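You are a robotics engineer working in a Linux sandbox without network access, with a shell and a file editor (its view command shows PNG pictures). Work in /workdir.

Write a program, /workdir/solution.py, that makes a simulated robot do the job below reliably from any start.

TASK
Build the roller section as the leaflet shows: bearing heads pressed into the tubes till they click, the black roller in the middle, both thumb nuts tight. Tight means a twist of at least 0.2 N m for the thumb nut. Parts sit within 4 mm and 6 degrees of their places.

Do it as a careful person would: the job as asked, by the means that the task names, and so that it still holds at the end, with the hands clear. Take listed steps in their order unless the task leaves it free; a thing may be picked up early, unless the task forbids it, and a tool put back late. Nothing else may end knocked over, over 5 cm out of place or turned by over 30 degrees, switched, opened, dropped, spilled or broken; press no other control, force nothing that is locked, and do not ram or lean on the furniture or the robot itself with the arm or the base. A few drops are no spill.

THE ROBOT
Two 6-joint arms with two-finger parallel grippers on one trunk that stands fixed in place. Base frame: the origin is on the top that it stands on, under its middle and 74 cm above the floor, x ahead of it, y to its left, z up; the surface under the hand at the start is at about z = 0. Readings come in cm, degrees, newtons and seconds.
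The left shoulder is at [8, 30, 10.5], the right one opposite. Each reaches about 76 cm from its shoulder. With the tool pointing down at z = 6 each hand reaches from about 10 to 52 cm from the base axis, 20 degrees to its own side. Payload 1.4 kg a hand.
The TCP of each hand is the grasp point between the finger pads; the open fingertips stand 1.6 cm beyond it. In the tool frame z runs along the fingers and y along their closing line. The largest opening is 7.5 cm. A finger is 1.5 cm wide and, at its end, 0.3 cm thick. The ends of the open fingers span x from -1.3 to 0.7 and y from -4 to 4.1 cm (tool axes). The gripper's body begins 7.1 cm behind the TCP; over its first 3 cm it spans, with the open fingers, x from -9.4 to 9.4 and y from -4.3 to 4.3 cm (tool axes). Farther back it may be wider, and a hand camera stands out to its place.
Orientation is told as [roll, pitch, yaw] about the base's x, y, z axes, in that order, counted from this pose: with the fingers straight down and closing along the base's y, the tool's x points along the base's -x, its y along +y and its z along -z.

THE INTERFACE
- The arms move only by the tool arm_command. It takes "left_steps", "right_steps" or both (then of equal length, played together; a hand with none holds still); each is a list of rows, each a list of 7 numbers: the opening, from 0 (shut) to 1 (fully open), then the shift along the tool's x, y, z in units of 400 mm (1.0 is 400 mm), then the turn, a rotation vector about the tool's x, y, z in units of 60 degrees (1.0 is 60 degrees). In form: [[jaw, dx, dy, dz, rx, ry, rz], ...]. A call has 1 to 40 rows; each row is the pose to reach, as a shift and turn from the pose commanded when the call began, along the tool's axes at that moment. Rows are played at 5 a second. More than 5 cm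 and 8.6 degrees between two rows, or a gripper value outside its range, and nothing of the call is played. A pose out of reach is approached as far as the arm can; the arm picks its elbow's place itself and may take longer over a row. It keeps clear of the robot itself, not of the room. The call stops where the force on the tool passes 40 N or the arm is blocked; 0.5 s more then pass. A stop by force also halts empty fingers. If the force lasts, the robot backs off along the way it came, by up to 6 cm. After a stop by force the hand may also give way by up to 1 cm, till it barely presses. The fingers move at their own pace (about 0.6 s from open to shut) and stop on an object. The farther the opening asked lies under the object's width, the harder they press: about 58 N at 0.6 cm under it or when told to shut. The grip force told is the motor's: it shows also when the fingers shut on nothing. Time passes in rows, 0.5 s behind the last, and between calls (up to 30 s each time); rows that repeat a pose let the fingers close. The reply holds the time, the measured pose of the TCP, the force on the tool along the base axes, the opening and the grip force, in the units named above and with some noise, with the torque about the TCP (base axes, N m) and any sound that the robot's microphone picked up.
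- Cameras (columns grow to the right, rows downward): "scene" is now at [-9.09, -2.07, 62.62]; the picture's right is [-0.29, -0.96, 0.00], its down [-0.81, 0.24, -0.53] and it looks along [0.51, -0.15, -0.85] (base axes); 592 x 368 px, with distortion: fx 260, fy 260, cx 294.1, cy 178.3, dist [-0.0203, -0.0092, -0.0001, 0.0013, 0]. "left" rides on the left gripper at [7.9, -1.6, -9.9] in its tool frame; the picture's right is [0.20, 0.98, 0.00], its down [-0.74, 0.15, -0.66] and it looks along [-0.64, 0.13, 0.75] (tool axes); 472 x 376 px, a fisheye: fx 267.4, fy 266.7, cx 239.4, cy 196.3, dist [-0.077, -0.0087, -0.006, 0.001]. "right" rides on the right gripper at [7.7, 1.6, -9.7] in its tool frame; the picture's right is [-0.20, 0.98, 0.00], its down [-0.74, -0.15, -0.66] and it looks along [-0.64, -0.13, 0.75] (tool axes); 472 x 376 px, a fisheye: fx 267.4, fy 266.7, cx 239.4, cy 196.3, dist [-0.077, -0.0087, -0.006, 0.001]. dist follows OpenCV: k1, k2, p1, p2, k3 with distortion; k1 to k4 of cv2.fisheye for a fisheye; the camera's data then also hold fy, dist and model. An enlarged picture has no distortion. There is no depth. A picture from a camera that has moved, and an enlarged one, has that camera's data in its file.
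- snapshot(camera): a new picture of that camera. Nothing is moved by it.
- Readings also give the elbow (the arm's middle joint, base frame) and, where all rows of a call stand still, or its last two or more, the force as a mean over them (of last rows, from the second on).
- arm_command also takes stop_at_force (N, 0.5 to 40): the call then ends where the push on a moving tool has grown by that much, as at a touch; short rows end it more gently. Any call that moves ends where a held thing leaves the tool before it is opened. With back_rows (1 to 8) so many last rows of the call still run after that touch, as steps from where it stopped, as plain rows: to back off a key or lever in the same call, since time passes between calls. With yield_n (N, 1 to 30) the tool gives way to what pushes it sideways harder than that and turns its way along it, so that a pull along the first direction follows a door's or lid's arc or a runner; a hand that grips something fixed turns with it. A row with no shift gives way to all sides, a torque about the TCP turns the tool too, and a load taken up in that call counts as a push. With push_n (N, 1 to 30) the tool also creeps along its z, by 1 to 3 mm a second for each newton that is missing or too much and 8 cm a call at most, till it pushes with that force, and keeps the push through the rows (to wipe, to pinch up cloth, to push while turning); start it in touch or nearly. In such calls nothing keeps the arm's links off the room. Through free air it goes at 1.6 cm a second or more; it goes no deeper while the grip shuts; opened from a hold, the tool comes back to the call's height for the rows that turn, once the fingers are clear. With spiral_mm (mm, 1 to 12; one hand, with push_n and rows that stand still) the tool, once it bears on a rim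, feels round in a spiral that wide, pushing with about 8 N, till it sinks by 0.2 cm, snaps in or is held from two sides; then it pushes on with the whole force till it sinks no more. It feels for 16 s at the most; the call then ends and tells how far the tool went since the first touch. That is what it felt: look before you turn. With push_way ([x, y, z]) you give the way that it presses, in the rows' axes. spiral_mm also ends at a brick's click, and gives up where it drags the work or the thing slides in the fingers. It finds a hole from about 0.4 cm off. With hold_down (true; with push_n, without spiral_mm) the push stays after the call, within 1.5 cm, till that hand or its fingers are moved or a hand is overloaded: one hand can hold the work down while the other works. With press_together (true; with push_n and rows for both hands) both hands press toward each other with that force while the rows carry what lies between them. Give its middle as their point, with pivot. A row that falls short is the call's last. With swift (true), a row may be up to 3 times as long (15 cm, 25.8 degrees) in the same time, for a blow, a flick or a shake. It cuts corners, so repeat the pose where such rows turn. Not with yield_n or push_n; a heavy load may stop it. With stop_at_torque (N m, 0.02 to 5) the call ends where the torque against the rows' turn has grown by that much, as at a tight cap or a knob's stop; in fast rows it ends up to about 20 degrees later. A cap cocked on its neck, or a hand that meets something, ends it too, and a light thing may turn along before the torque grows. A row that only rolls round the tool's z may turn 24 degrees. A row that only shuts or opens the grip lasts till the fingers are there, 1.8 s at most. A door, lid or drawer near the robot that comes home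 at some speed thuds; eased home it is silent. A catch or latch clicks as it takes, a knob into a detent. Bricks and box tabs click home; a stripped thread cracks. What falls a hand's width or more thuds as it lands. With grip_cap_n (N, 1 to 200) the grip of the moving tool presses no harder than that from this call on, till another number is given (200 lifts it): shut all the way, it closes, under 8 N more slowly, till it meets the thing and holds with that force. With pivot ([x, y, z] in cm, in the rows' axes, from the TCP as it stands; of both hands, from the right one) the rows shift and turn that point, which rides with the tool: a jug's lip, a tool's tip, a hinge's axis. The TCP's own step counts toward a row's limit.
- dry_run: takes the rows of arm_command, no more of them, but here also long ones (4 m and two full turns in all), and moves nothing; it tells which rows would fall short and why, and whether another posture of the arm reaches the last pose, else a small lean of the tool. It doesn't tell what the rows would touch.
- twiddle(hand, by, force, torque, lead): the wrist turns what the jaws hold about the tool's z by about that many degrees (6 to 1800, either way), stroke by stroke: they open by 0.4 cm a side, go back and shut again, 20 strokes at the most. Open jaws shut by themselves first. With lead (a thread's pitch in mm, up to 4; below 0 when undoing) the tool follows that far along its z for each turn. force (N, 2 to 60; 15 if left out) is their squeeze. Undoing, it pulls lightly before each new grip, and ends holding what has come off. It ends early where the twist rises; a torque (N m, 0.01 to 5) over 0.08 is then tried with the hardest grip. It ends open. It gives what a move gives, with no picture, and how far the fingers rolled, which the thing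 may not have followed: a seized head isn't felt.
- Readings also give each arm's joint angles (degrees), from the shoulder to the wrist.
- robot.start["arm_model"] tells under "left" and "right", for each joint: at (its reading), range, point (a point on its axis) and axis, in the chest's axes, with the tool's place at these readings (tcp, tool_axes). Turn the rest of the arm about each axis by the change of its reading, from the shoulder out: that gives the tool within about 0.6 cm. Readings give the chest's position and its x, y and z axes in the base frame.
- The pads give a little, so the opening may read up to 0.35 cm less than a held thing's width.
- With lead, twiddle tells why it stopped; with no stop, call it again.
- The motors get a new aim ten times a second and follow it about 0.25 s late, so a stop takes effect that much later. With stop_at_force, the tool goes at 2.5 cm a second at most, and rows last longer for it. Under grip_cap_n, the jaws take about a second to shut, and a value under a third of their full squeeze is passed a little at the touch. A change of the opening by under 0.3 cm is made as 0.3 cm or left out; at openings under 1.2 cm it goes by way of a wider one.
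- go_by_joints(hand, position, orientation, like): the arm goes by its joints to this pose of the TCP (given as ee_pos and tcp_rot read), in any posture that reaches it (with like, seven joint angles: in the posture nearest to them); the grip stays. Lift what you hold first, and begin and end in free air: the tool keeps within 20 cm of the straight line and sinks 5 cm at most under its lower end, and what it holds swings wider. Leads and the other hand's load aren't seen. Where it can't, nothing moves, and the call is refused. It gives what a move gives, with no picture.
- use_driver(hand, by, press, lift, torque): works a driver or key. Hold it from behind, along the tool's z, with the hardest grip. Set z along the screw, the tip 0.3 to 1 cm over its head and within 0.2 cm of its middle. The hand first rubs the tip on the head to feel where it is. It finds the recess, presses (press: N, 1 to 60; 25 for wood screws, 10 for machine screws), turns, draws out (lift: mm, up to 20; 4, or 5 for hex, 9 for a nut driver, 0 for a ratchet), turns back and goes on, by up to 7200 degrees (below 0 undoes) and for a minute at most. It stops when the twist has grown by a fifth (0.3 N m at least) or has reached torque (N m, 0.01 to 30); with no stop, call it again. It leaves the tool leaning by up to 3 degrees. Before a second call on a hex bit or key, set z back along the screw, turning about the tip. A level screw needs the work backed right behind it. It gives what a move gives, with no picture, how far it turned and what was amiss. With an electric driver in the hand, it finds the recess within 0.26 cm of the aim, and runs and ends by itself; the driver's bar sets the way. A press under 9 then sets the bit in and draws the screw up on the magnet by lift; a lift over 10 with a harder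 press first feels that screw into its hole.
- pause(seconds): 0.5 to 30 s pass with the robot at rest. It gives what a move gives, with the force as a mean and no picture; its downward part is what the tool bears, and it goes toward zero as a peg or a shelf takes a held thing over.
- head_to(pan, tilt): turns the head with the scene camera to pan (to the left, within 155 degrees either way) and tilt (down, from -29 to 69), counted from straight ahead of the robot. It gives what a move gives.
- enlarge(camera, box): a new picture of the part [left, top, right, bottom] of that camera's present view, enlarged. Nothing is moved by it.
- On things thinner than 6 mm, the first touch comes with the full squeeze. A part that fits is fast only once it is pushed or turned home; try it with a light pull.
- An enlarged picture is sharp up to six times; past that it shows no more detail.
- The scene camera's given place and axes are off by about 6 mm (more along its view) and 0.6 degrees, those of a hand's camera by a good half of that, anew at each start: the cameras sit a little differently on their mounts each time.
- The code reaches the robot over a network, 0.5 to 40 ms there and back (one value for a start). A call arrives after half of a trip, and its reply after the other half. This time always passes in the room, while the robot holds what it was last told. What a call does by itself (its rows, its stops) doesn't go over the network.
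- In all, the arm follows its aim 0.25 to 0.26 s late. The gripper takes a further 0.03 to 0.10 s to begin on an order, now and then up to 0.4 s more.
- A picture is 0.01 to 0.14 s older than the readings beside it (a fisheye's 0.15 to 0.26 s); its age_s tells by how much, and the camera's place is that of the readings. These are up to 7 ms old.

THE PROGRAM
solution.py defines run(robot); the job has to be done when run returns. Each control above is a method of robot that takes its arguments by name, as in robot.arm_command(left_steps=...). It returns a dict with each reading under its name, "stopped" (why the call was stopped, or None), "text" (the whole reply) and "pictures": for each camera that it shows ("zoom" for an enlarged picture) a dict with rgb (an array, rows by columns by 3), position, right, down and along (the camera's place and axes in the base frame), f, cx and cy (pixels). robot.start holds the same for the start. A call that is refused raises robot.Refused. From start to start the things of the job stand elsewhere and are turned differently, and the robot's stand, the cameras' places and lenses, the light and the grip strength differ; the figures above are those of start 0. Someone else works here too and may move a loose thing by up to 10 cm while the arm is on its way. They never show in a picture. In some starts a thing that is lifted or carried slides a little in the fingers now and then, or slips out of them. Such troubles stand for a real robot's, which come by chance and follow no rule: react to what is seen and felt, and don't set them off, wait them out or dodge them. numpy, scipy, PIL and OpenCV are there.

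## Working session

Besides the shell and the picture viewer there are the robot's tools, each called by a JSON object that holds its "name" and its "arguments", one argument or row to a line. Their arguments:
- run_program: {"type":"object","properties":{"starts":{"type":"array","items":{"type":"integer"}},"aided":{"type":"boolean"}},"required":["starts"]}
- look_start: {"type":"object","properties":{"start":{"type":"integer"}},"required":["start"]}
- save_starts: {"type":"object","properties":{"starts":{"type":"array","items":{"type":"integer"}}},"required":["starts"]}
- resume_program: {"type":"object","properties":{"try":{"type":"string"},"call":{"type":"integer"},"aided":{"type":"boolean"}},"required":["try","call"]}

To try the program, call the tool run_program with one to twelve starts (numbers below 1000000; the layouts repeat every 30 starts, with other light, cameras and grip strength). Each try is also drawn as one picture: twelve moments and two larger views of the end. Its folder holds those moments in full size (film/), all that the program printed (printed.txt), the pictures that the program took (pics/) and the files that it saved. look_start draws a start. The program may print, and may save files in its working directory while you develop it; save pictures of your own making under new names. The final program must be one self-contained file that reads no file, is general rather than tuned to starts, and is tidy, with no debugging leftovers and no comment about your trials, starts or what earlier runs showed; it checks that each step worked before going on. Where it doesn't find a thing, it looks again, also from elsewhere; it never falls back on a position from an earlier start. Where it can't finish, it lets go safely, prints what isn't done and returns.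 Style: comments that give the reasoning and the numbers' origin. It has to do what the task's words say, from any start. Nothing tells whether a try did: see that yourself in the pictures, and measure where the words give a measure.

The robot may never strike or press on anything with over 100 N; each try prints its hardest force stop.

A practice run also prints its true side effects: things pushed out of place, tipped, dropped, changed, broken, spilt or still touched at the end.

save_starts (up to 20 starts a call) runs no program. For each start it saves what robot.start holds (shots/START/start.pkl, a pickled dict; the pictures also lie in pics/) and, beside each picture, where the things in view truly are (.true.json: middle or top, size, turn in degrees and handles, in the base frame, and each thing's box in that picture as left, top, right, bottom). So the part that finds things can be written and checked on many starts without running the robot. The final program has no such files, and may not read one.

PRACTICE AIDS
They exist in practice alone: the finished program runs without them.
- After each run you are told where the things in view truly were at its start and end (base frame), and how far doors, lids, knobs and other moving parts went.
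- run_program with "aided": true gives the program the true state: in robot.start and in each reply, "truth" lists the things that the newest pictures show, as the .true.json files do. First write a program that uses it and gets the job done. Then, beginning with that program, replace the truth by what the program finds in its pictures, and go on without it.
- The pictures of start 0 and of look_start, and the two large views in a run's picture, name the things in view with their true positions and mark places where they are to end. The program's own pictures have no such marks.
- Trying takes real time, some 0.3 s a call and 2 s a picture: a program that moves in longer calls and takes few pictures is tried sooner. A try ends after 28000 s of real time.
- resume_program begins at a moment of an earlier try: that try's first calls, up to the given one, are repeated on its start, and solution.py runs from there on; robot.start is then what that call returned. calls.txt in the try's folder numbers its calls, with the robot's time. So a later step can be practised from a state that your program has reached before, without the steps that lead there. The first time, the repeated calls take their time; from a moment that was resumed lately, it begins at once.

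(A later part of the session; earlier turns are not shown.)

```bash
cd /workdir; cat src/p7*.py
```

```text
# ---------------------------------------------------------------- the work place

FLAT_DOUBT = spread(.8, (.7, .7, 2))
# What a survey looks for, large and telling things first: the ways each may lie, a match's doubt, and the floor.
SOUGHT = {BLOCK: ([pose()], spread((.7, .7, .1), .3), BOARD_TOP),
          **{shape: (KINDS[shape].ways, KINDS[shape].doubt, BOARD_TOP / 2)
             for shape in (*BLACK[::-1], *STEEL[::-1], GUIDE, HEAD, NUT)},
          BOARD: (attitudes((0,), 1, rolls=range(0, 180, 3)), FLAT_DOUBT, 0)}
LOOKOUTS = [(x, y, 0) for x in (38, 20) for y in (25, -35, -5, 45, -55)]


def blocks(*boxes):
    return Thing(Shape([box(*ranges) for ranges in boxes], pitch=9), pose())


class Cell:
    """The robot, its calibration and what it knows of the things before it."""

    def __init__(self, robot):
        self.robot, self.reply = robot, robot.start
        self.left, self.right = self.arms = [Arm(self, hand) for hand in ('left', 'right')]
        self.frame, self.things, self.decoys = None, [], []
        self.missing = [BLOCK, BLACK[0]] + 2 * [STEEL[0], GUIDE, NUT, BOARD] + 6 * [HEAD]
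        self.fixtures = [Thing(Shape([rod(4.5, (0, 60))], pitch=9), pose())]      # the camera's mast
        self.fixtures += [Thing(Shape([box((-4.5, 4.5), (-11, 11), (0, 1 + BERTH))], pitch=9), arm.read.foot)
                          for arm in self.arms]
        # Till the top has been seen, all of it counts as full, and its far side as walled off.
        self.leaflet = blocks(((52, 70), (-60, 60), (0, 30)))
        self.clutter, self.bare = [blocks(((15, 56), (-60, 60), (0, 7)))], np.zeros((0, 4))
        self.scene, self.scene_lens = None, None
        self.moved, self.heard, self.setbacks = False, '', 0

    def call(self, name, **arguments):
        try:
            reply = getattr(self.robot, name)(**arguments)
        except self.robot.Refused as refusal:
            raise Setback(f'{name} was refused: {refusal}') from refusal
        self.heard += reply.get('heard') or ''
        if 'left_ee_pos' in reply:
            self.reply, self.moved = reply, name != 'pause'
            for arm in self.arms:
                arm.sense()
        return reply

    def recover_aims(self):
        """A stop of one arm sets the aims of both anew."""
        reply = self.call('pause', seconds=.6)
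        for arm in self.arms:
            arm.recover_aim(reply)

    def other(self, arm):
        return self.right if arm is self.left else self.left

    def holder(self, thing):
        return next((arm for arm in self.arms if arm.held is thing), None)

    def all_of(self, *shapes):
        return [thing for thing in self.things if thing.shape in shapes]

    def surroundings(self, *but):
        return [thing for thing in self.things + self.fixtures + self.clutter + [self.leaflet] if thing not in but]

    def body(self, arm):
        return arm.limbs(arm.q(), arm.width())

    def obstacles(self, arm, *but):
        return self.surroundings(arm.held, *but) + self.body(self.other(arm))

    def balls(self):
        return np.vstack([arm.balls() for arm in self.arms])

    def hazard(self, thing, places):
        """How bad it would be to lose a thing at some places: high up, near the top's edges, or over the frame."""
        aside = norm(places[..., :2] - np.clip(places[..., :2], *(TOP_AREA + [[12], [-12]])))
        over_frame = (np.abs(carry(inverse(self.frame.T), places)[..., :2]) < (FRAME_END, WALL_IN)).all(-1)
        return (np.maximum(places[..., 2] - 10, 0) + aside) / 3 + over_frame * (20 if thing.shape is NUT else 2)

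    def travel(self, arm, q, margin=2.):
        """Go to a posture; the other arm, unless it is at work, first makes way if it is near."""
        other = self.other(arm)
        if not other.busy and arm.room(q[None], self.body(other), far=12, top=False)[0] < 10:
            other.park()
        arm.travel(q, margin)

    # Pictures.

    def look(self, arm, box=None):
        """A view by the hand's camera, enlarged if a box is given."""
        if self.moved:
            self.call('pause', seconds=.5)      # a picture is up to 0.26 s old, and the arm 0.25 s late
        if box is None:
            picture = self.call('snapshot', camera=arm.hand)['pictures'][arm.hand]
        else:
            picture = self.call('enlarge', camera=arm.hand, box=[int(c) for c in box])['pictures']['zoom']
        return View(picture, arm.camera(), self.balls())

    def close_up(self, arm, points, margin=1.3):
        """A view of some points by the hand's camera, enlarged as far as they allow."""
        local = carry(inverse(arm.camera()), points)
        pixels = arm.lens.pixels(local)
        pixels = pixels[arm.lens.covers(pixels)]
        if not len(pixels):
            return self.look(arm)
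        half = (pixels.max(0) - pixels.min(0)) / 2 + margin * arm.lens.focal / norm(local).mean()
        half = np.maximum(half, max(half.max() * .6, 35))
        corners = np.clip((pixels.max(0) + pixels.min(0)) / 2 + np.outer((-1, 1), half), 0, arm.lens.size)
        return self.look(arm, None if half.max() > 150 else corners.ravel())

    def survey(self):
        """The top, four times enlarged, with both arms out of the way; if a part is lost, also right before the robot."""
        if self.scene is None:
            self.call('head_to', pan=0, tilt=55)
            picture = self.call('snapshot', camera='scene')['pictures']['scene']
            self.scene, self.scene_lens = camera_pose(picture), Lens(picture)
        for arm in sorted(self.arms, key=lambda arm: -arm.tool()[2, 3]):
            arm.park()
        corners = np.array([(x, y, z) for x in (14, 52) for y in (-60, 48) for z in (0, 6)])
        pixels = self.scene_lens.pixels(carry(inverse(self.scene), corners))
        left, top = (pixels.min(0) + pixels.max(0)) / 2 - (2 * 142, 88)
        rows = 3 if self.frame and any(shape in KINDS for shape in self.missing) else 2
        tiles = [self.call('enlarge', camera='scene', box=[u, v, u + 146, v + 92])['pictures']['zoom']
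                 for u in range(int(np.clip(left, 0, 20)), 450, 142)
                 for v in np.minimum(int(top) + 88 * np.arange(rows), self.scene_lens.size[1] - 92).tolist()]
        return View(stitched(tiles), self.scene, self.balls())

    def vantages(self, arm, points, distances, slant, share=1.):
        """Postures in which the hand's camera shows a share of some points, at most `slant` off the vertical."""
        low, high = (arm.true.limits + (8 * DEG, -8 * DEG)).T
        q = RANDOM.uniform(np.maximum(low, np.array([-90, -20, -60, -70, -60, -110]) * DEG),
                           np.minimum(high, np.array([90, 70, 70, 110, 60, 110]) * DEG), (100000, 6))
        eyes = arm.true.forward(q) @ arm.true.mount
        toward = eyes[:, :3, 3] - points.mean(0)
        keep = (norm(toward) > distances[0]) & (norm(toward) < distances[1]) & (angle(toward, Z) < slant)
        local = carry(inverse(eyes[keep]), points)
        pixels = arm.lens.pixels(local)
        # The hand fills the picture's lower part.
        q = q[keep][(arm.lens.covers(pixels) & (local[..., 2] > 5) & (pixels[..., 1] < 225)).mean(1) >= share][:400]
        return q[arm.room(q, self.surroundings(arm.held), far=5) > 4]

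    # Keeping track of things.

    def sight(self, view, thing, cov, enough=.9):
        """A thing's pose in a view. Unless enough edges match near its known pose, a wider range is tried too."""
        def merit(match):       # the farther off, the likelier a chance match
            return match.score - .15 * min(norm(gap(match.T, thing.T)[:3]), 1.5)

        others = [other for other in self.things if other is not thing]
        sight = fit(view, thing.shape, thing.T, cov, others)
        for wider in (1, 9, 9):
            if sight.edges < enough:
                sight = max(sight, fit(view, thing.shape, thing.T, wider * cov, others), key=merit)
        note('  sight', thing.name, sight.edges, sight.colour, sight.count,
             gap(sight.T, thing.T)[:3], angle(sight.T[:3, 2], thing.T[:3, 2]) / DEG, true_error(thing, sight.T))
        return sight

    def drift(self, view, thing):
        """How far across the line of sight a survey has a thing from its known pose; infinite if it is not there.

        The frame and the boards stand on the top, which tells their distance; so their poses are corrected.
        """
        flat = thing is self.frame or thing.shape is BOARD
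        sight = self.sight(view, thing, spread(.3, 1 if thing.shape.size > 10 else 4))
        if sight.edges < .55 if flat else sight.score < SURE - .1:      # the long edges alone make up half
            return np.inf
        ends = np.array([thing.shape.low, thing.shape.high]) if flat else thing.shape.ends
        drift = norm(view.project(sight.T, ends) - view.project(thing.T, ends)).max() / view.scale(thing.T)
        if flat and drift > .2:
            thing.T = laid_flat(sight.T, view.T[:3, 3])
        return drift

    def lose(self, thing):
        self.things.remove(thing)
        self.missing.append(thing.shape)

    def take_stock(self):
        """See in a survey whether all is where it is thought to be, and look for what is not."""
        view, first = self.survey(), self.frame is None
        if first or np.isinf(self.drift(view, self.frame)):
            self.find_frame(view)
        if first:
            leaning = [spin(Z, yaw * DEG) @ spin(Y, LEAFLET_LEAN * DEG) for yaw in range(-15, 16, 2)]
            for foot in find(view, LEAFLET_FOOT, leaning, 1, self.things, spread((1, 1, .15), (.3, .5, 2)), 0):
                self.leaflet = Thing(LEAFLET, foot.T) if foot.score > SURE - .2 else self.leaflet
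        for thing in list(self.things):
            in_view = not self.holder(thing) and view.shows(thing.T, thing.shape.skin, []).mean() > .7
            if thing is not self.frame and in_view and self.drift(view, thing) > (9 if thing.shape is BOARD else .8):
                self.lose(thing)
        found = self.find_missing(view, SOUGHT)
        if first:
            level(view, [self.frame] + self.all_of(BOARD), self.things + [self.leaflet])
            self.scene = view.T
        for thing in [self.frame] + self.all_of(BOARD):
            thing.T = laid_flat(thing.T, view.T[:3, 3])
        for thing in found:
            if thing.kind:
                set_down(thing, view.T[:3, 3], self.all_of(BOARD))
            if thing.shape in STEEL + BLACK:
                self.note_cradle(thing)
        if not any(arm.held for arm in self.arms):      # a loaded hand hides some of the top
            self.map_top(view)

    def note_cradle(self, tube):
        """A tube that lies level on a board has not rolled off, so it lies in a cradle."""
        for board in self.all_of(BOARD):
            T = inverse(board.T) @ tube.T
            if (abs(T[2, 2]) < .1 and (np.abs(T[:3, 3] - (BOARD_TOP + TUBE_RADIUS) * Z) < (*BOARD.high[:2], .5)).all()
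                    and all(norm(T[:3, 3] - cradle[:3, 3]) > 4 for cradle in board.cradles)):
                board.cradles.append(T)

    def find_frame(self, view):
        """Its x axis is to point away from the left arm; once it holds parts, they tell its ends apart."""
        shape = self.frame.shape if self.frame else FRAME
        found = find(view, shape, attitudes((0,), 1, rolls=range(0, 180 if shape is FRAME else 360, 3)), 1, [], FLAT_DOUBT, FEET)
        if not found or found[0].score < SURE - .2:
            raise Setback('the frame is not in sight')
        if shape is FRAME and found[0].T[:3, 0] @ (1, -.3, 0) < 0:
            found[0].T = found[0].T @ spin(Z, np.pi)
        self.things = found + [thing for thing in self.things if thing is not self.frame]
        self.frame = found[0]
        note('frame', self.frame.score, self.frame.T[:3, 3], self.frame.T[:3, 0])

    def find_missing(self, view, shapes, least=SURE):
        """Search a view for the missing things of some shapes; returns those found."""
        found = []
        for shape in shapes:
            if shape in self.missing:
                ways, doubt, floor = SOUGHT[shape]
                decoys = [decoy for decoy in self.decoys if decoy.shape is shape]
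                known = self.things + decoys + [self.leaflet] * (self.leaflet.shape is LEAFLET)
                for thing in find(view, shape, ways, self.missing.count(shape), known, doubt, floor):
                    note('found', thing.name, thing.score, thing.middle(), true_error(thing) if thing.kind else '')
                    if thing.score > least:
                        self.missing.remove(shape)
                        self.things.append(thing)
                        found.append(thing)
        return found

    def look_around(self, shape, places):
        """Search for a missing part from above, with a hand's camera, at one place after the other."""
        for place in np.array(places, float):
            arm = min(self.arms, key=lambda arm: norm(place - arm.true.foot[:3, 3]) + 25 * bool(arm.held))
            patch = place + 9 * circle(8)
            postures = self.vantages(arm, patch, (24, 34), 40 * DEG)
            if len(postures):
                self.travel(arm, postures[norm(postures - arm.q()).argmin()])
                view, found = self.close_up(arm, patch, 4), None
                for thing in self.find_missing(view, [shape]):
                    set_down(thing, view.T[:3, 3], self.all_of(BOARD))
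                    found = thing
                if found:
                    return found
        return None

    def map_top(self, view):
        """Note where the top is bare, and fill what is neither bare nor known with balls, as low heaps."""
        points = np.dstack([GRID, 0 * GRID[..., 0]])[::2, ::2]
        pixels = view.project(pose(), points)
        ahead = points[..., 0] > 12        # of the arms' feet
        bare = view.sample(view.colours['top'], pixels) & view.lens.covers(pixels) & ahead
        heaped = ~bare & ahead
        heaped[heaped] = view.shows(pose(), points[heaped], self.things + [self.leaflet], near=True)
        room, height = (2 * GRID_STEP * cv2.distanceTransform(np.uint8(mask), cv2.DIST_L2, 5)
                        for mask in (cv2.medianBlur(np.uint8(bare), 3), heaped))
        self.bare = np.dstack([points, room])[::4, ::4].reshape(-1, 4)
        heaps = np.dstack([points, np.minimum(height - .5, 6)])[::3, ::3].reshape(-1, 4)
        kept = np.zeros((1, 4))
        for ball in heaps[np.argsort(-heaps[:, 3])][:np.sum(heaps[:, 3] > 1)]:
            if (norm(kept[:, :3] - ball[:3]) - .7 * kept[:, 3]).min() > 0:
                kept = np.vstack([kept, ball])
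        self.clutter = [Cloud(kept[side]) for side in (kept[:, 1] > 0, kept[:, 1] <= 0) if side.any()]

    # Calibration.

    def calibrate(self, arm, count=8):
        """Find an arm's errors from pictures that its camera takes of the frame, whose pose is known."""
        frame, records, doubt = self.frame, [], np.diag(ARM_DOUBT ** 2)

        def misplaced(errors, motors, way, seen):
            arm.set_errors(errors)
            q = motors + arm.bend(motors + errors[:6], way)
            return gap(arm.true.forward(q) @ arm.true.mount @ seen, frame.T)

        def residuals(errors):
            weights, *rest = map(np.array, zip(*records))
            return np.r_[errors / ARM_DOUBT, np.einsum('nij,nj->ni', weights, misplaced(errors, *rest)).ravel()]

        arm.set_errors(0 * ARM_DOUBT)
        for q in self.viewpoints(arm, count):
            arm.travel(q, 3.5)
            view, errors, motors = self.look(arm), arm.errors, arm.motors
            effect = slopes(lambda e: misplaced(e, motors, arm.way, inverse(view.T) @ frame.T), errors)
            cov = 1.5 * effect @ doubt @ effect.T + spread(.15, .3)
            others = [thing for thing in self.things if thing is not frame]
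            sight = max((fit(view, FRAME, frame.T, cov, others) for _ in range(3)), key=lambda sight: sight.score)
            sight = fit(view, FRAME, sight.T, spread(1, 3), others, search=False)
            note('cal', arm.hand, sight.edges, sight.count, gap(sight.T, frame.T))
            if sight.edges > .55:
                # Beyond the fit, the joints' play leaves about 0.04 cm and 0.1 degrees unexplained.
                weight = np.linalg.inv(np.linalg.cholesky(sight.cov + spread(.04, .1)))
                records.append((weight, motors, arm.way, inverse(view.T) @ sight.T))
                solved = least_squares(residuals, errors, loss='soft_l1', x_scale=ARM_DOUBT, max_nfev=12)
                errors, doubt = solved.x, np.linalg.inv(solved.jac.T @ solved.jac)
            arm.set_errors(errors)
        note('errors', arm.hand, errors / np.r_[[DEG] * 6, [1] * 3, [DEG] * 3, [1] * 3, [DEG] * 3], solved.fun[len(errors):].std())
        if len(records) < count - 2 or solved.fun[len(errors):].std() > 2:
            raise Setback(f'the {arm.hand} camera\'s pictures of the frame do not agree')
        if self.drift(self.survey(), frame) > .25:
            raise Setback('the frame was moved while it was looked at')
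        arm.calibrated = True

    def viewpoints(self, arm, count):
        """Postures with the frame in clear view that together tell most about the arm's errors."""
        corners = np.array([(x, y, WALL_TOP) for x in (-FRAME_END, -4, 4, FRAME_END) for y in (-WALL_OUT, WALL_OUT)])
        q = self.vantages(arm, carry(self.frame.T, corners), (18, 36), 58 * DEG, .75)
        if len(q) < count:
            raise Setback(f'the {arm.hand} camera cannot be brought to look at the frame')
        seen = inverse(arm.true.forward(q) @ arm.true.mount) @ self.frame.T

        def misplaced(errors):
            arm.set_errors(errors)
            return gap(arm.true.forward(q + arm.bend(q, 0)) @ arm.true.mount @ seen, self.frame.T)

        errors = arm.errors
        effects = slopes(misplaced, errors) * ARM_DOUBT / np.r_[[.06] * 3, [.15 * DEG] * 3][:, None]
        arm.set_errors(errors)
        known, chosen = np.eye(len(errors)), []
        for _ in range(count):
            gains = np.linalg.slogdet(known + np.swapaxes(effects, 1, 2) @ effects)[1]
            gains[chosen] = 0
            chosen.append(gains.argmax())
            known += effects[chosen[-1]].T @ effects[chosen[-1]]
        tour = [arm.q()]
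        while chosen:
            chosen.sort(key=lambda i: -np.abs(q[i] - tour[-1]).max())
            tour.append(q[chosen.pop()])
        return tour[1:]
```

```bash
cd /workdir; cat src/p8*.py
```

```text
# ---------------------------------------------------------------- picking and placing

STAND_OFF = 5       # a hand stops this far before a grasp, looks, and then comes straight
LEEWAY = 1.2        # the fingers open at least this much wider than a thing
PAD_GIVE = .15      # the opening reads about this much less than a held thing's width
PADS_MIDDLE = .05   # the open fingers' ends span y from -4 to 4.1
LIFT = STUD_TOP - WALL_TOP + .5     # frees a part even from a stud
DEAD_END = 25       # the cost of a rest from which no grasp leads on at once; it may still be a step on the way


def backed(tool, by):
    return tool @ pose(-by * Z)


def squared(shape, grip):
    """A thing's pose in the tool frame once the pads have turned it flat against them and centred it."""
    facing = np.round(grip[1, :3]) if shape is GUIDE else unit(grip[1, :3] * (X + Y))
    grip = pose(turn=np.cross(grip[:3, :3] @ facing, Y)) @ grip
    return shifted(grip, (PADS_MIDDLE - grip[1, 3]) * Y)


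def strain(q, slack):
    """How awkward postures are: best are joints in mid range and an elbow that is not stretched."""
    cost = (4 * np.maximum(1 - slack / (15 * DEG), 0) + (q[..., 4] / .9) ** 2 + (q[..., 5] / 2.2) ** 2
            + np.maximum(-q[..., 2] / .3 - 1.5, 0))
    return np.where(slack > 4 * DEG, cost, np.inf)


class Goal:
    """Poses, any of which will do for a thing, and the arms that may bring it there from `lift` above.

    `drawback(arm, q, tools)` is a further cost of doing the work in some postures.
    """

    def __init__(self, poses, arms, lift, drawback=None, in_the_way=(), costs=0):
        self.poses, self.arms, self.lift = poses.reshape(-1, 4, 4), arms, lift
        self.drawback, self.in_the_way = drawback, list(in_the_way)
        self.costs = np.broadcast_to(costs, poses.shape[:-2]).ravel()


class Hands(Cell):
    """Getting things into a hand with a grasp that suits what is to be done, and putting them down."""

    def rate(self, arm, thing, goal, grasps=None, spare=.1):
        """For each grasp, the cost of the best of the goal's poses that leaves the hand room to spare, and that pose."""
        grasps = grasps or thing.kind.grasps
        tools = goal.poses[:, None] @ grasps.poses
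        q = arm.true.backward(tools)
        costs = np.full(q.shape[:2], np.inf)
        rows, columns = np.nonzero(arm.true.slack(q) > 4 * DEG)
        if len(rows):
            tools, q = tools[rows, columns], q[rows, columns]
            back, above = (arm.true.backward(T) for T in (backed(tools, STAND_OFF), shifted(tools, goal.lift * Z)))
            cost = strain(q, np.min([arm.true.slack(each) for each in (q, back, above)], 0)) + goal.costs[rows]
            cost += arm.dislike(q) + (goal.drawback(arm, q, tools) if goal.drawback else 0)
            best = np.argsort(cost)[:min(3500, np.isfinite(cost).sum())]
            obstacles = self.surroundings(arm.held, thing) + goal.in_the_way
            least_room = spare - min(.15 * self.setbacks, .6)   # a finger that brushes something is better than giving up
            for width in set(grasps.widths):
                some, room = best[grasps.widths[columns[best]] == width], 1.2
                for postures, wider in ((q, LEEWAY), (back, LEEWAY), (q, 0)):
                    room = np.minimum(room, arm.room(postures[some], obstacles, width + wider, far=1.2))
                    some, room = some[room > least_room], room[room > least_room]
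                costs[rows[some], columns[some]] = cost[some] + 3 * (1.2 - room) ** 2
        return costs.min(0) + grasps.costs, goal.poses[costs.argmin(0)]

    def rate_held(self, arm, goal):
        grasp = Grasps([inverse(arm.grip)], [arm.held_width + PAD_GIVE], [0])
        costs, poses = self.rate(arm, arm.held, goal, grasp)
        return costs[0], poses[0]

    def lying(self, thing, T=None):
        return Goal((thing.T if T is None else T) @ thing.kind.turns, self.arms, 3)

    def move(self, arm, tool):
        self.travel(arm, arm.true.backward(tool))

    # Looking closely.

    def locate(self, view, thing, cov):
        """Correct a thing's pose by a hand's view, if that shows it; a round thing keeps its turn about its axis."""
        sight = self.sight(view, thing, cov)
        twins = [other for other in self.all_of(thing.shape) if other is not thing]
        if not sight.clear or any(norm(twin.T[:3, 3] - sight.T[:3, 3]) < 1.5 for twin in twins):
            return False
        thing.T = sight.T if thing.shape is GUIDE else nearest_turn(sight.T, thing.T)
        holder = self.holder(thing)
        if holder:
            holder.grip = inverse(holder.tool()) @ thing.T
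        return True

    def check_grip(self, arm, view=None):
        """See how a thing sits in the fingers: square to the pads, but perhaps slid or turned between them."""
        thing = arm.held
        if arm.has_lost():
            raise Setback(f'the {thing.name} has left the fingers')
        arm.grip, lever = squared(thing.shape, arm.grip), np.eye(6)
        thing.T = arm.tool() @ arm.grip
        lever[:3, 3:] = np.cross(np.eye(3), arm.tool()[:3, 3] - thing.T[:3, 3])     # it turns about the pads
        self.locate(view or self.close_up(arm, thing.skin()), thing,
                    lever @ spread((.5, .08, .5), (.7, 8, .7), arm.tool()) @ lever.T)

    def find_again(self, thing):
        """Look from above for a thing that is not where it was; someone may have moved it by 10 cm."""
        self.lose(thing)
        found = self.look_around(thing.shape, [thing.middle()])
        if not found:
            self.decoys.append(thing)
            raise Setback(f'the {thing.name} is not where it was seen')
        self.things[self.things.index(found)], thing.T = thing, found.T

    def in_stock(self, *shapes):
        """The known parts of some shapes; if there are none, all of the top is searched."""
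        for shape in shapes:
            if not self.all_of(*shapes) and shape in self.missing:
                for arm in self.arms:
                    self.free(arm)
                self.take_stock()
                if not self.all_of(shape) and not self.look_around(shape, LOOKOUTS):
                    self.decoys = []        # one of them may have been the real thing after all
                    self.find_missing(self.survey(), [shape], SURE - .2)
        if not self.all_of(*shapes):
            raise Setback(f'no {KINDS[shapes[0]].name} is in sight')
        return self.all_of(*shapes)

    # Single moves.

    def widest(self, arm, tool, width, thing):
        """The widest opening that leaves the fingers room."""
        q, obstacles = arm.true.backward(tool[None]), self.obstacles(arm, thing)
        openings = np.minimum(width + np.array([2.4, 1.8, LEEWAY]), OPEN)
        return openings[np.argmax([arm.room(q, obstacles, opening, far=.6)[0] for opening in openings])]

    def take(self, arm, thing, grasp, width):
        """From the stand-off, close the fingers on a thing."""
        tool = thing.T @ grasp
        arm.opening = self.widest(arm, tool, width, thing)
        arm.slide(backed(tool, 2.8))
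        arm.settle(backed(tool, 2.8), within=.25, tries=2)
        arm.slide(tool, .15)
        arm.settle(tool, within=.15, tries=3, upright=1)
        arm.jaws(0)
        note('  took', thing.name, arm.width(), width, gap(arm.tool(), tool)[:3])
        if abs(arm.width() + PAD_GIVE - width) > .4:
            arm.shunned.append(arm.q())
            self.let_go(arm, thing, width)
            raise Setback(f'the fingers missed the {thing.name}')
        arm.held, arm.held_width, arm.grip = thing, arm.width(), squared(thing.shape, inverse(arm.tool()) @ thing.T)

    def let_go(self, arm, thing, width=None):
        """Open and draw back along the fingers."""
        arm.held = None
        arm.relax()
        arm.jaws(self.widest(arm, arm.tool(), width or arm.held_width + PAD_GIVE, thing))
        arm.draw_off(-STAND_OFF * arm.tool()[:3, 2])

    def pick(self, arm, thing, uses):
        """Pick a thing up with the grasp that is best now and, by the costs `uses`, later.

        If it lies too far from where it was thought to be, the hand stays empty and its pose is corrected.
        """
        costs, poses = self.rate(arm, thing, self.lying(thing))
        best = np.argmin(costs + uses)
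        grasp = thing.kind.grasps.only([best])
        thing.T = planned = poses[best]
        note('pick', arm.hand, thing.name, thing.middle(), costs[best], uses[best], grasp.poses[0][:3, 3], grasp.poses[0][:3, 2])
        arm.opening = min(grasp.widths[0] + 3.5, OPEN)
        self.move(arm, backed(planned @ grasp.poses[0], STAND_OFF))
        large = thing.shape.size > 10       # a survey tells the turn of a large thing well, but not where it ends
        if not self.locate(self.close_up(arm, thing.skin()), thing,
                           spread((.7, .7, 1.3), 4, thing.T) if large else spread(.7, 10)):
            return self.find_again(thing)
        moved = norm(thing.skin() - carry(planned, thing.shape.skin)).max()
        if moved < .5 or moved < 2 and self.rate(arm, thing, Goal(thing.T, [arm], 3), grasp)[0][0] < costs[best] + 2.5:
            self.take(arm, thing, grasp.poses[0], grasp.widths[0])
            arm.draw_off(LIFT * Z, .15)
            self.check_grip(arm)

    def hover(self, arm, goal):
        """Carry what a hand holds to above the goal's best pose, and return that pose."""
        cost, T = self.rate_held(arm, goal)
        if np.isinf(cost):
            raise Setback(f'the {arm.held.name} cannot be set down as it is held')
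        note('hover', arm.hand, arm.held.name, cost, T[:3, 3], T[:3, 2], (T @ inverse(arm.grip))[:3, 2])
        self.move(arm, shifted(T, goal.lift * Z) @ inverse(arm.grip))
        return T

    def lower(self, arm, goal):
        """Set what a hand holds down on the top or in a cradle, and keep hold of it."""
        T = self.hover(arm, goal)
        self.check_grip(arm)
        ends = carry(arm.grip, arm.held.shape.ends)
        arm.slide(shifted(T, 1.2 * Z) @ inverse(arm.grip), .15)
        arm.settle(shifted(T, .8 * Z) @ inverse(arm.grip), ends, within=.2, tries=3)
        arm.slide(shifted(T, -.25 * Z) @ inverse(arm.grip), .1)       # the top's height is known to about that

    def put_down(self, arm, goal):
        self.lower(arm, goal)
        self.let_go(arm, arm.held)

    def plan_meeting(self, giver, taker, uses):
        """The giver's posture, and the taker's grasp and width, for passing a thing over; None if there is none."""
        thing = giver.held
        grasps, turns = thing.kind.grasps, thing.kind.turns
        choices = RANDOM.permutation(np.argwhere(np.tile(np.isfinite(uses), (len(turns), 1))))[:900]
        holds, widths = turns[choices[:, 0]] @ grasps.poses[choices[:, 1]], grasps.widths[choices[:, 1]]
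        fist, room = Cloud(giver.true.hand_balls(giver.width() + LEEWAY / 2)), np.ones(len(holds))
        for i, (hold, width) in enumerate(zip(holds, widths)):
            balls = taker.true.hand_balls(width + LEEWAY / 2)
            room[i] = min((fist.distance(carry(giver.grip @ hold, balls[:, :3])) - balls[:, 3]).min(), 1)
        costs = uses[choices[:, 1]] + 4 * (1 - room) ** 2
        keep = np.flatnonzero(room > .25)[np.argsort(costs[room > .25])][:200]
        # The hands meet between the arms, high enough to be clear of all that stands on the top.
        first = RANDOM.uniform(*(giver.true.limits + (15 * DEG, -15 * DEG)).T, (150000, 6))
        tools = giver.true.forward(first)
        near = (np.abs(tools[:, :3, 3] - (27, 0, 19)) < (10, 10, 4)).all(1) & (tools[:, 2, 2] < .2)
        first, tools = first[near][:500], tools[near][:500]
        second = taker.true.backward(tools[:, None] @ giver.grip @ holds[keep])
        total = strain(first, giver.true.slack(first))[:, None] + strain(second, taker.true.slack(second)) + costs[keep]
        obstacles = self.surroundings(thing)
        for i, j in zip(*np.unravel_index(np.argsort(total, None)[:min(150, np.isfinite(total).sum())], total.shape)):
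            mine, theirs = (np.array([q, arm.true.backward(backed(arm.true.forward(q), STAND_OFF))])
                            for arm, q in ((giver, first[i]), (taker, second[i, j])))
            links = giver.limbs(first[i], 0)[1:]
            if (min(giver.true.slack(mine).min(), taker.true.slack(theirs).min()) > 8 * DEG
                    and giver.room(mine, obstacles, None, thing.shape, giver.grip).min() > 2
                    and taker.room(theirs, obstacles + links, widths[keep[j]]).min() > 1.8):
                note('hand over', giver.hand, thing.name, total[i, j], room[keep[j]], first[i] / DEG, second[i, j] / DEG, holds[keep[j]][:3, 3], holds[keep[j]][:3, 2])
                return first[i], holds[keep[j]], widths[keep[j]]
        return None

    def hand_over(self, giver, uses):
        """Pass a thing to the other hand in the air, if that can take it with a grasp of finite `uses`."""
        thing, taker = giver.held, self.other(giver)
        meeting = self.plan_meeting(giver, taker, uses)
        if meeting is None:
            return False
        q, hold, width = meeting
        self.travel(giver, q)
        self.check_grip(giver)
        giver.busy, taker.opening = True, min(width + 3.5, OPEN)
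        self.move(taker, backed(thing.T @ hold, STAND_OFF))
        self.locate(self.close_up(taker, thing.skin()), thing, spread(.4, 2))
        self.take(taker, thing, hold, width)
        giver.busy, giver.held = False, None
        taker.push(0 * Z)       # it takes up the weight
        self.let_go(giver, thing)
        self.check_grip(taker)
        return True

    # Choosing the moves.

    def spots(self, room, radii, count):
        """Bare places on the top, best those at the given distances from the left and right arms' feet."""
        spots = self.bare[self.bare[:, 3] > room, :3]
        for thing in self.things + self.fixtures:
            if not self.holder(thing):
                spots = spots[thing.distance(spots + Z) > room]
        costs = sum((norm(spots - arm.true.foot[:3, 3]) - radius) ** 2 for arm, radius in zip(self.arms, radii))
        chosen = []
        for spot in spots[np.argsort(costs)]:
            if len(chosen) < count and all(norm(spot - other) > 3.5 for other in chosen):
                chosen.append(spot)
        return chosen

    def rests(self, thing, uses=None):
        """Where to put a thing down so that it can be picked up for a use, given by its costs by arm and grasp."""
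        others = self.surroundings(thing)

        def vacant(T):
            skin = carry(T, thing.shape.skin)
            return all(other.distance(skin).min() > (-.4 if other in self.all_of(BOARD) else .8) for other in others)

        places = [(resting(thing.shape, way, spot, 0), cost) for spot in self.spots(3.5, (33, 33), 7)
                  for ways, cost in thing.kind.rests for way in ways]
        places = [(T, cost) for T, cost in places if vacant(T)]
        if thing.shape in STEEL + BLACK:
            for cradle in [board.T @ T for board in self.all_of(BOARD) for T in board.cradles]:
                for flip in FLIPS:
                    places += [(T, 0) for T in cradle @ flip @ pose(np.outer((0, -1.5, 1.5), Z)) if vacant(T)][:1]
        if not places:
            raise Setback(f'there is no place to put the {thing.name}')
        # It will lie a little off, so the next grasp is planned with more room.
        costs = [cost + min([DEAD_END] + [(self.rate(arm, thing, self.lying(thing, T), spare=.35)[0] + use).min()
                                          for arm, use in (uses or {}).items()]) for T, cost in places]
        return Goal(np.array([T for T, _ in places])[:, None] @ thing.kind.turns, self.arms, 3, costs=np.c_[costs])

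    def free(self, arm):
        if arm.held:
            self.put_down(arm, self.rests(arm.held))

    def regrasp(self, holder, uses):
        """Bring a held thing nearer to a use, by way of the other hand or of the top."""
        thing, other = holder.held, self.other(holder)
        rest = self.rests(thing, uses)
        cost = self.rate_held(holder, rest)[0]
        if other in uses and not other.held and cost > uses[other].min() + 12 and self.hand_over(holder, uses[other]):
            return
        if np.isfinite(cost):
            return self.put_down(holder, rest)
        self.free(other)
        if not self.hand_over(holder, self.rate(other, thing, rest)[0]):
            raise Setback(f'the {thing.name} cannot be turned')

    def fetch(self, thing, goal, pick=True):
        """Get a thing into a hand that can bring it to the goal, and return that arm.

        Without `pick` it is only made to lie so that one grasp serves both ends.
        """
        costs = {arm: self.rate(arm, thing, goal)[0] for arm in goal.arms}
        least = np.min(list(costs.values()))
        if np.isinf(least):
            raise Setback(f'no hand can bring the {thing.name} to its place')
        for limit in least + np.arange(3, 9, .5):       # the longer it takes, the poorer a grasp will do
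            uses = {arm: np.where(cost < limit, cost, np.inf) for arm, cost in costs.items()}
            holder = self.holder(thing)
            if holder:
                if holder in uses and self.rate_held(holder, goal)[0] < limit + 1:
                    return holder
                self.regrasp(holder, uses)
                continue
            picks = {arm: self.rate(arm, thing, self.lying(thing))[0] for arm in self.arms}
            if np.isinf(list(picks.values())).all():
                self.find_again(thing)      # seen from close by it may lie otherwise, or be something else
                raise Setback(f'no hand can get at the {thing.name}')
            if all(np.isinf(picks[arm] + use).all() for arm, use in uses.items()):
                rest = self.rests(thing, uses)
                if rest.costs.min() >= DEAD_END:
                    continue
                uses = {arm: np.minimum(self.rate(arm, thing, rest)[0], 40) for arm in self.arms}
            elif not pick:
                return None
            arm = min(uses, key=lambda arm: (picks[arm] + uses[arm]).min())
            if arm.held:
                self.free(arm)
            else:
                self.pick(arm, thing, uses[arm])
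        raise Setback(f'the {thing.name} could not be fetched')

    def handiest(self, shape, goal):
        """The loose thing of a shape that is in a hand, or else easiest to bring to a goal."""
        things = self.in_stock(shape)
        uses = {arm: np.minimum(self.rate(arm, things[0], goal)[0], 30) for arm in goal.arms}
        return min(things, key=lambda thing: -1 if self.holder(thing) else min(
            (self.rate(arm, thing, self.lying(thing))[0] + use).min() for arm, use in uses.items()))

    def withdraw(self):
        """After a setback, take the hands out of whatever they are in, the upper one first."""
        for arm in sorted(self.arms, key=lambda arm: -arm.tool()[2, 3]):
            arm.busy = arm.aim_sure = False
            if arm.held and arm.has_lost():
                self.lose(arm.held)
                arm.held = None
            arm.relax()
            with suppress(Setback):     # if one hand is stuck, the other may make room for it
                if arm.held:
                    arm.draw_off(LIFT * Z)
                elif arm.room(arm.q()[None], self.obstacles(arm))[0] < 2:
                    arm.jaws(max(arm.opening, arm.width() + LEEWAY * (arm.opening == 0)))
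                    arm.draw_off(-STAND_OFF * arm.tool()[:3, 2])
```

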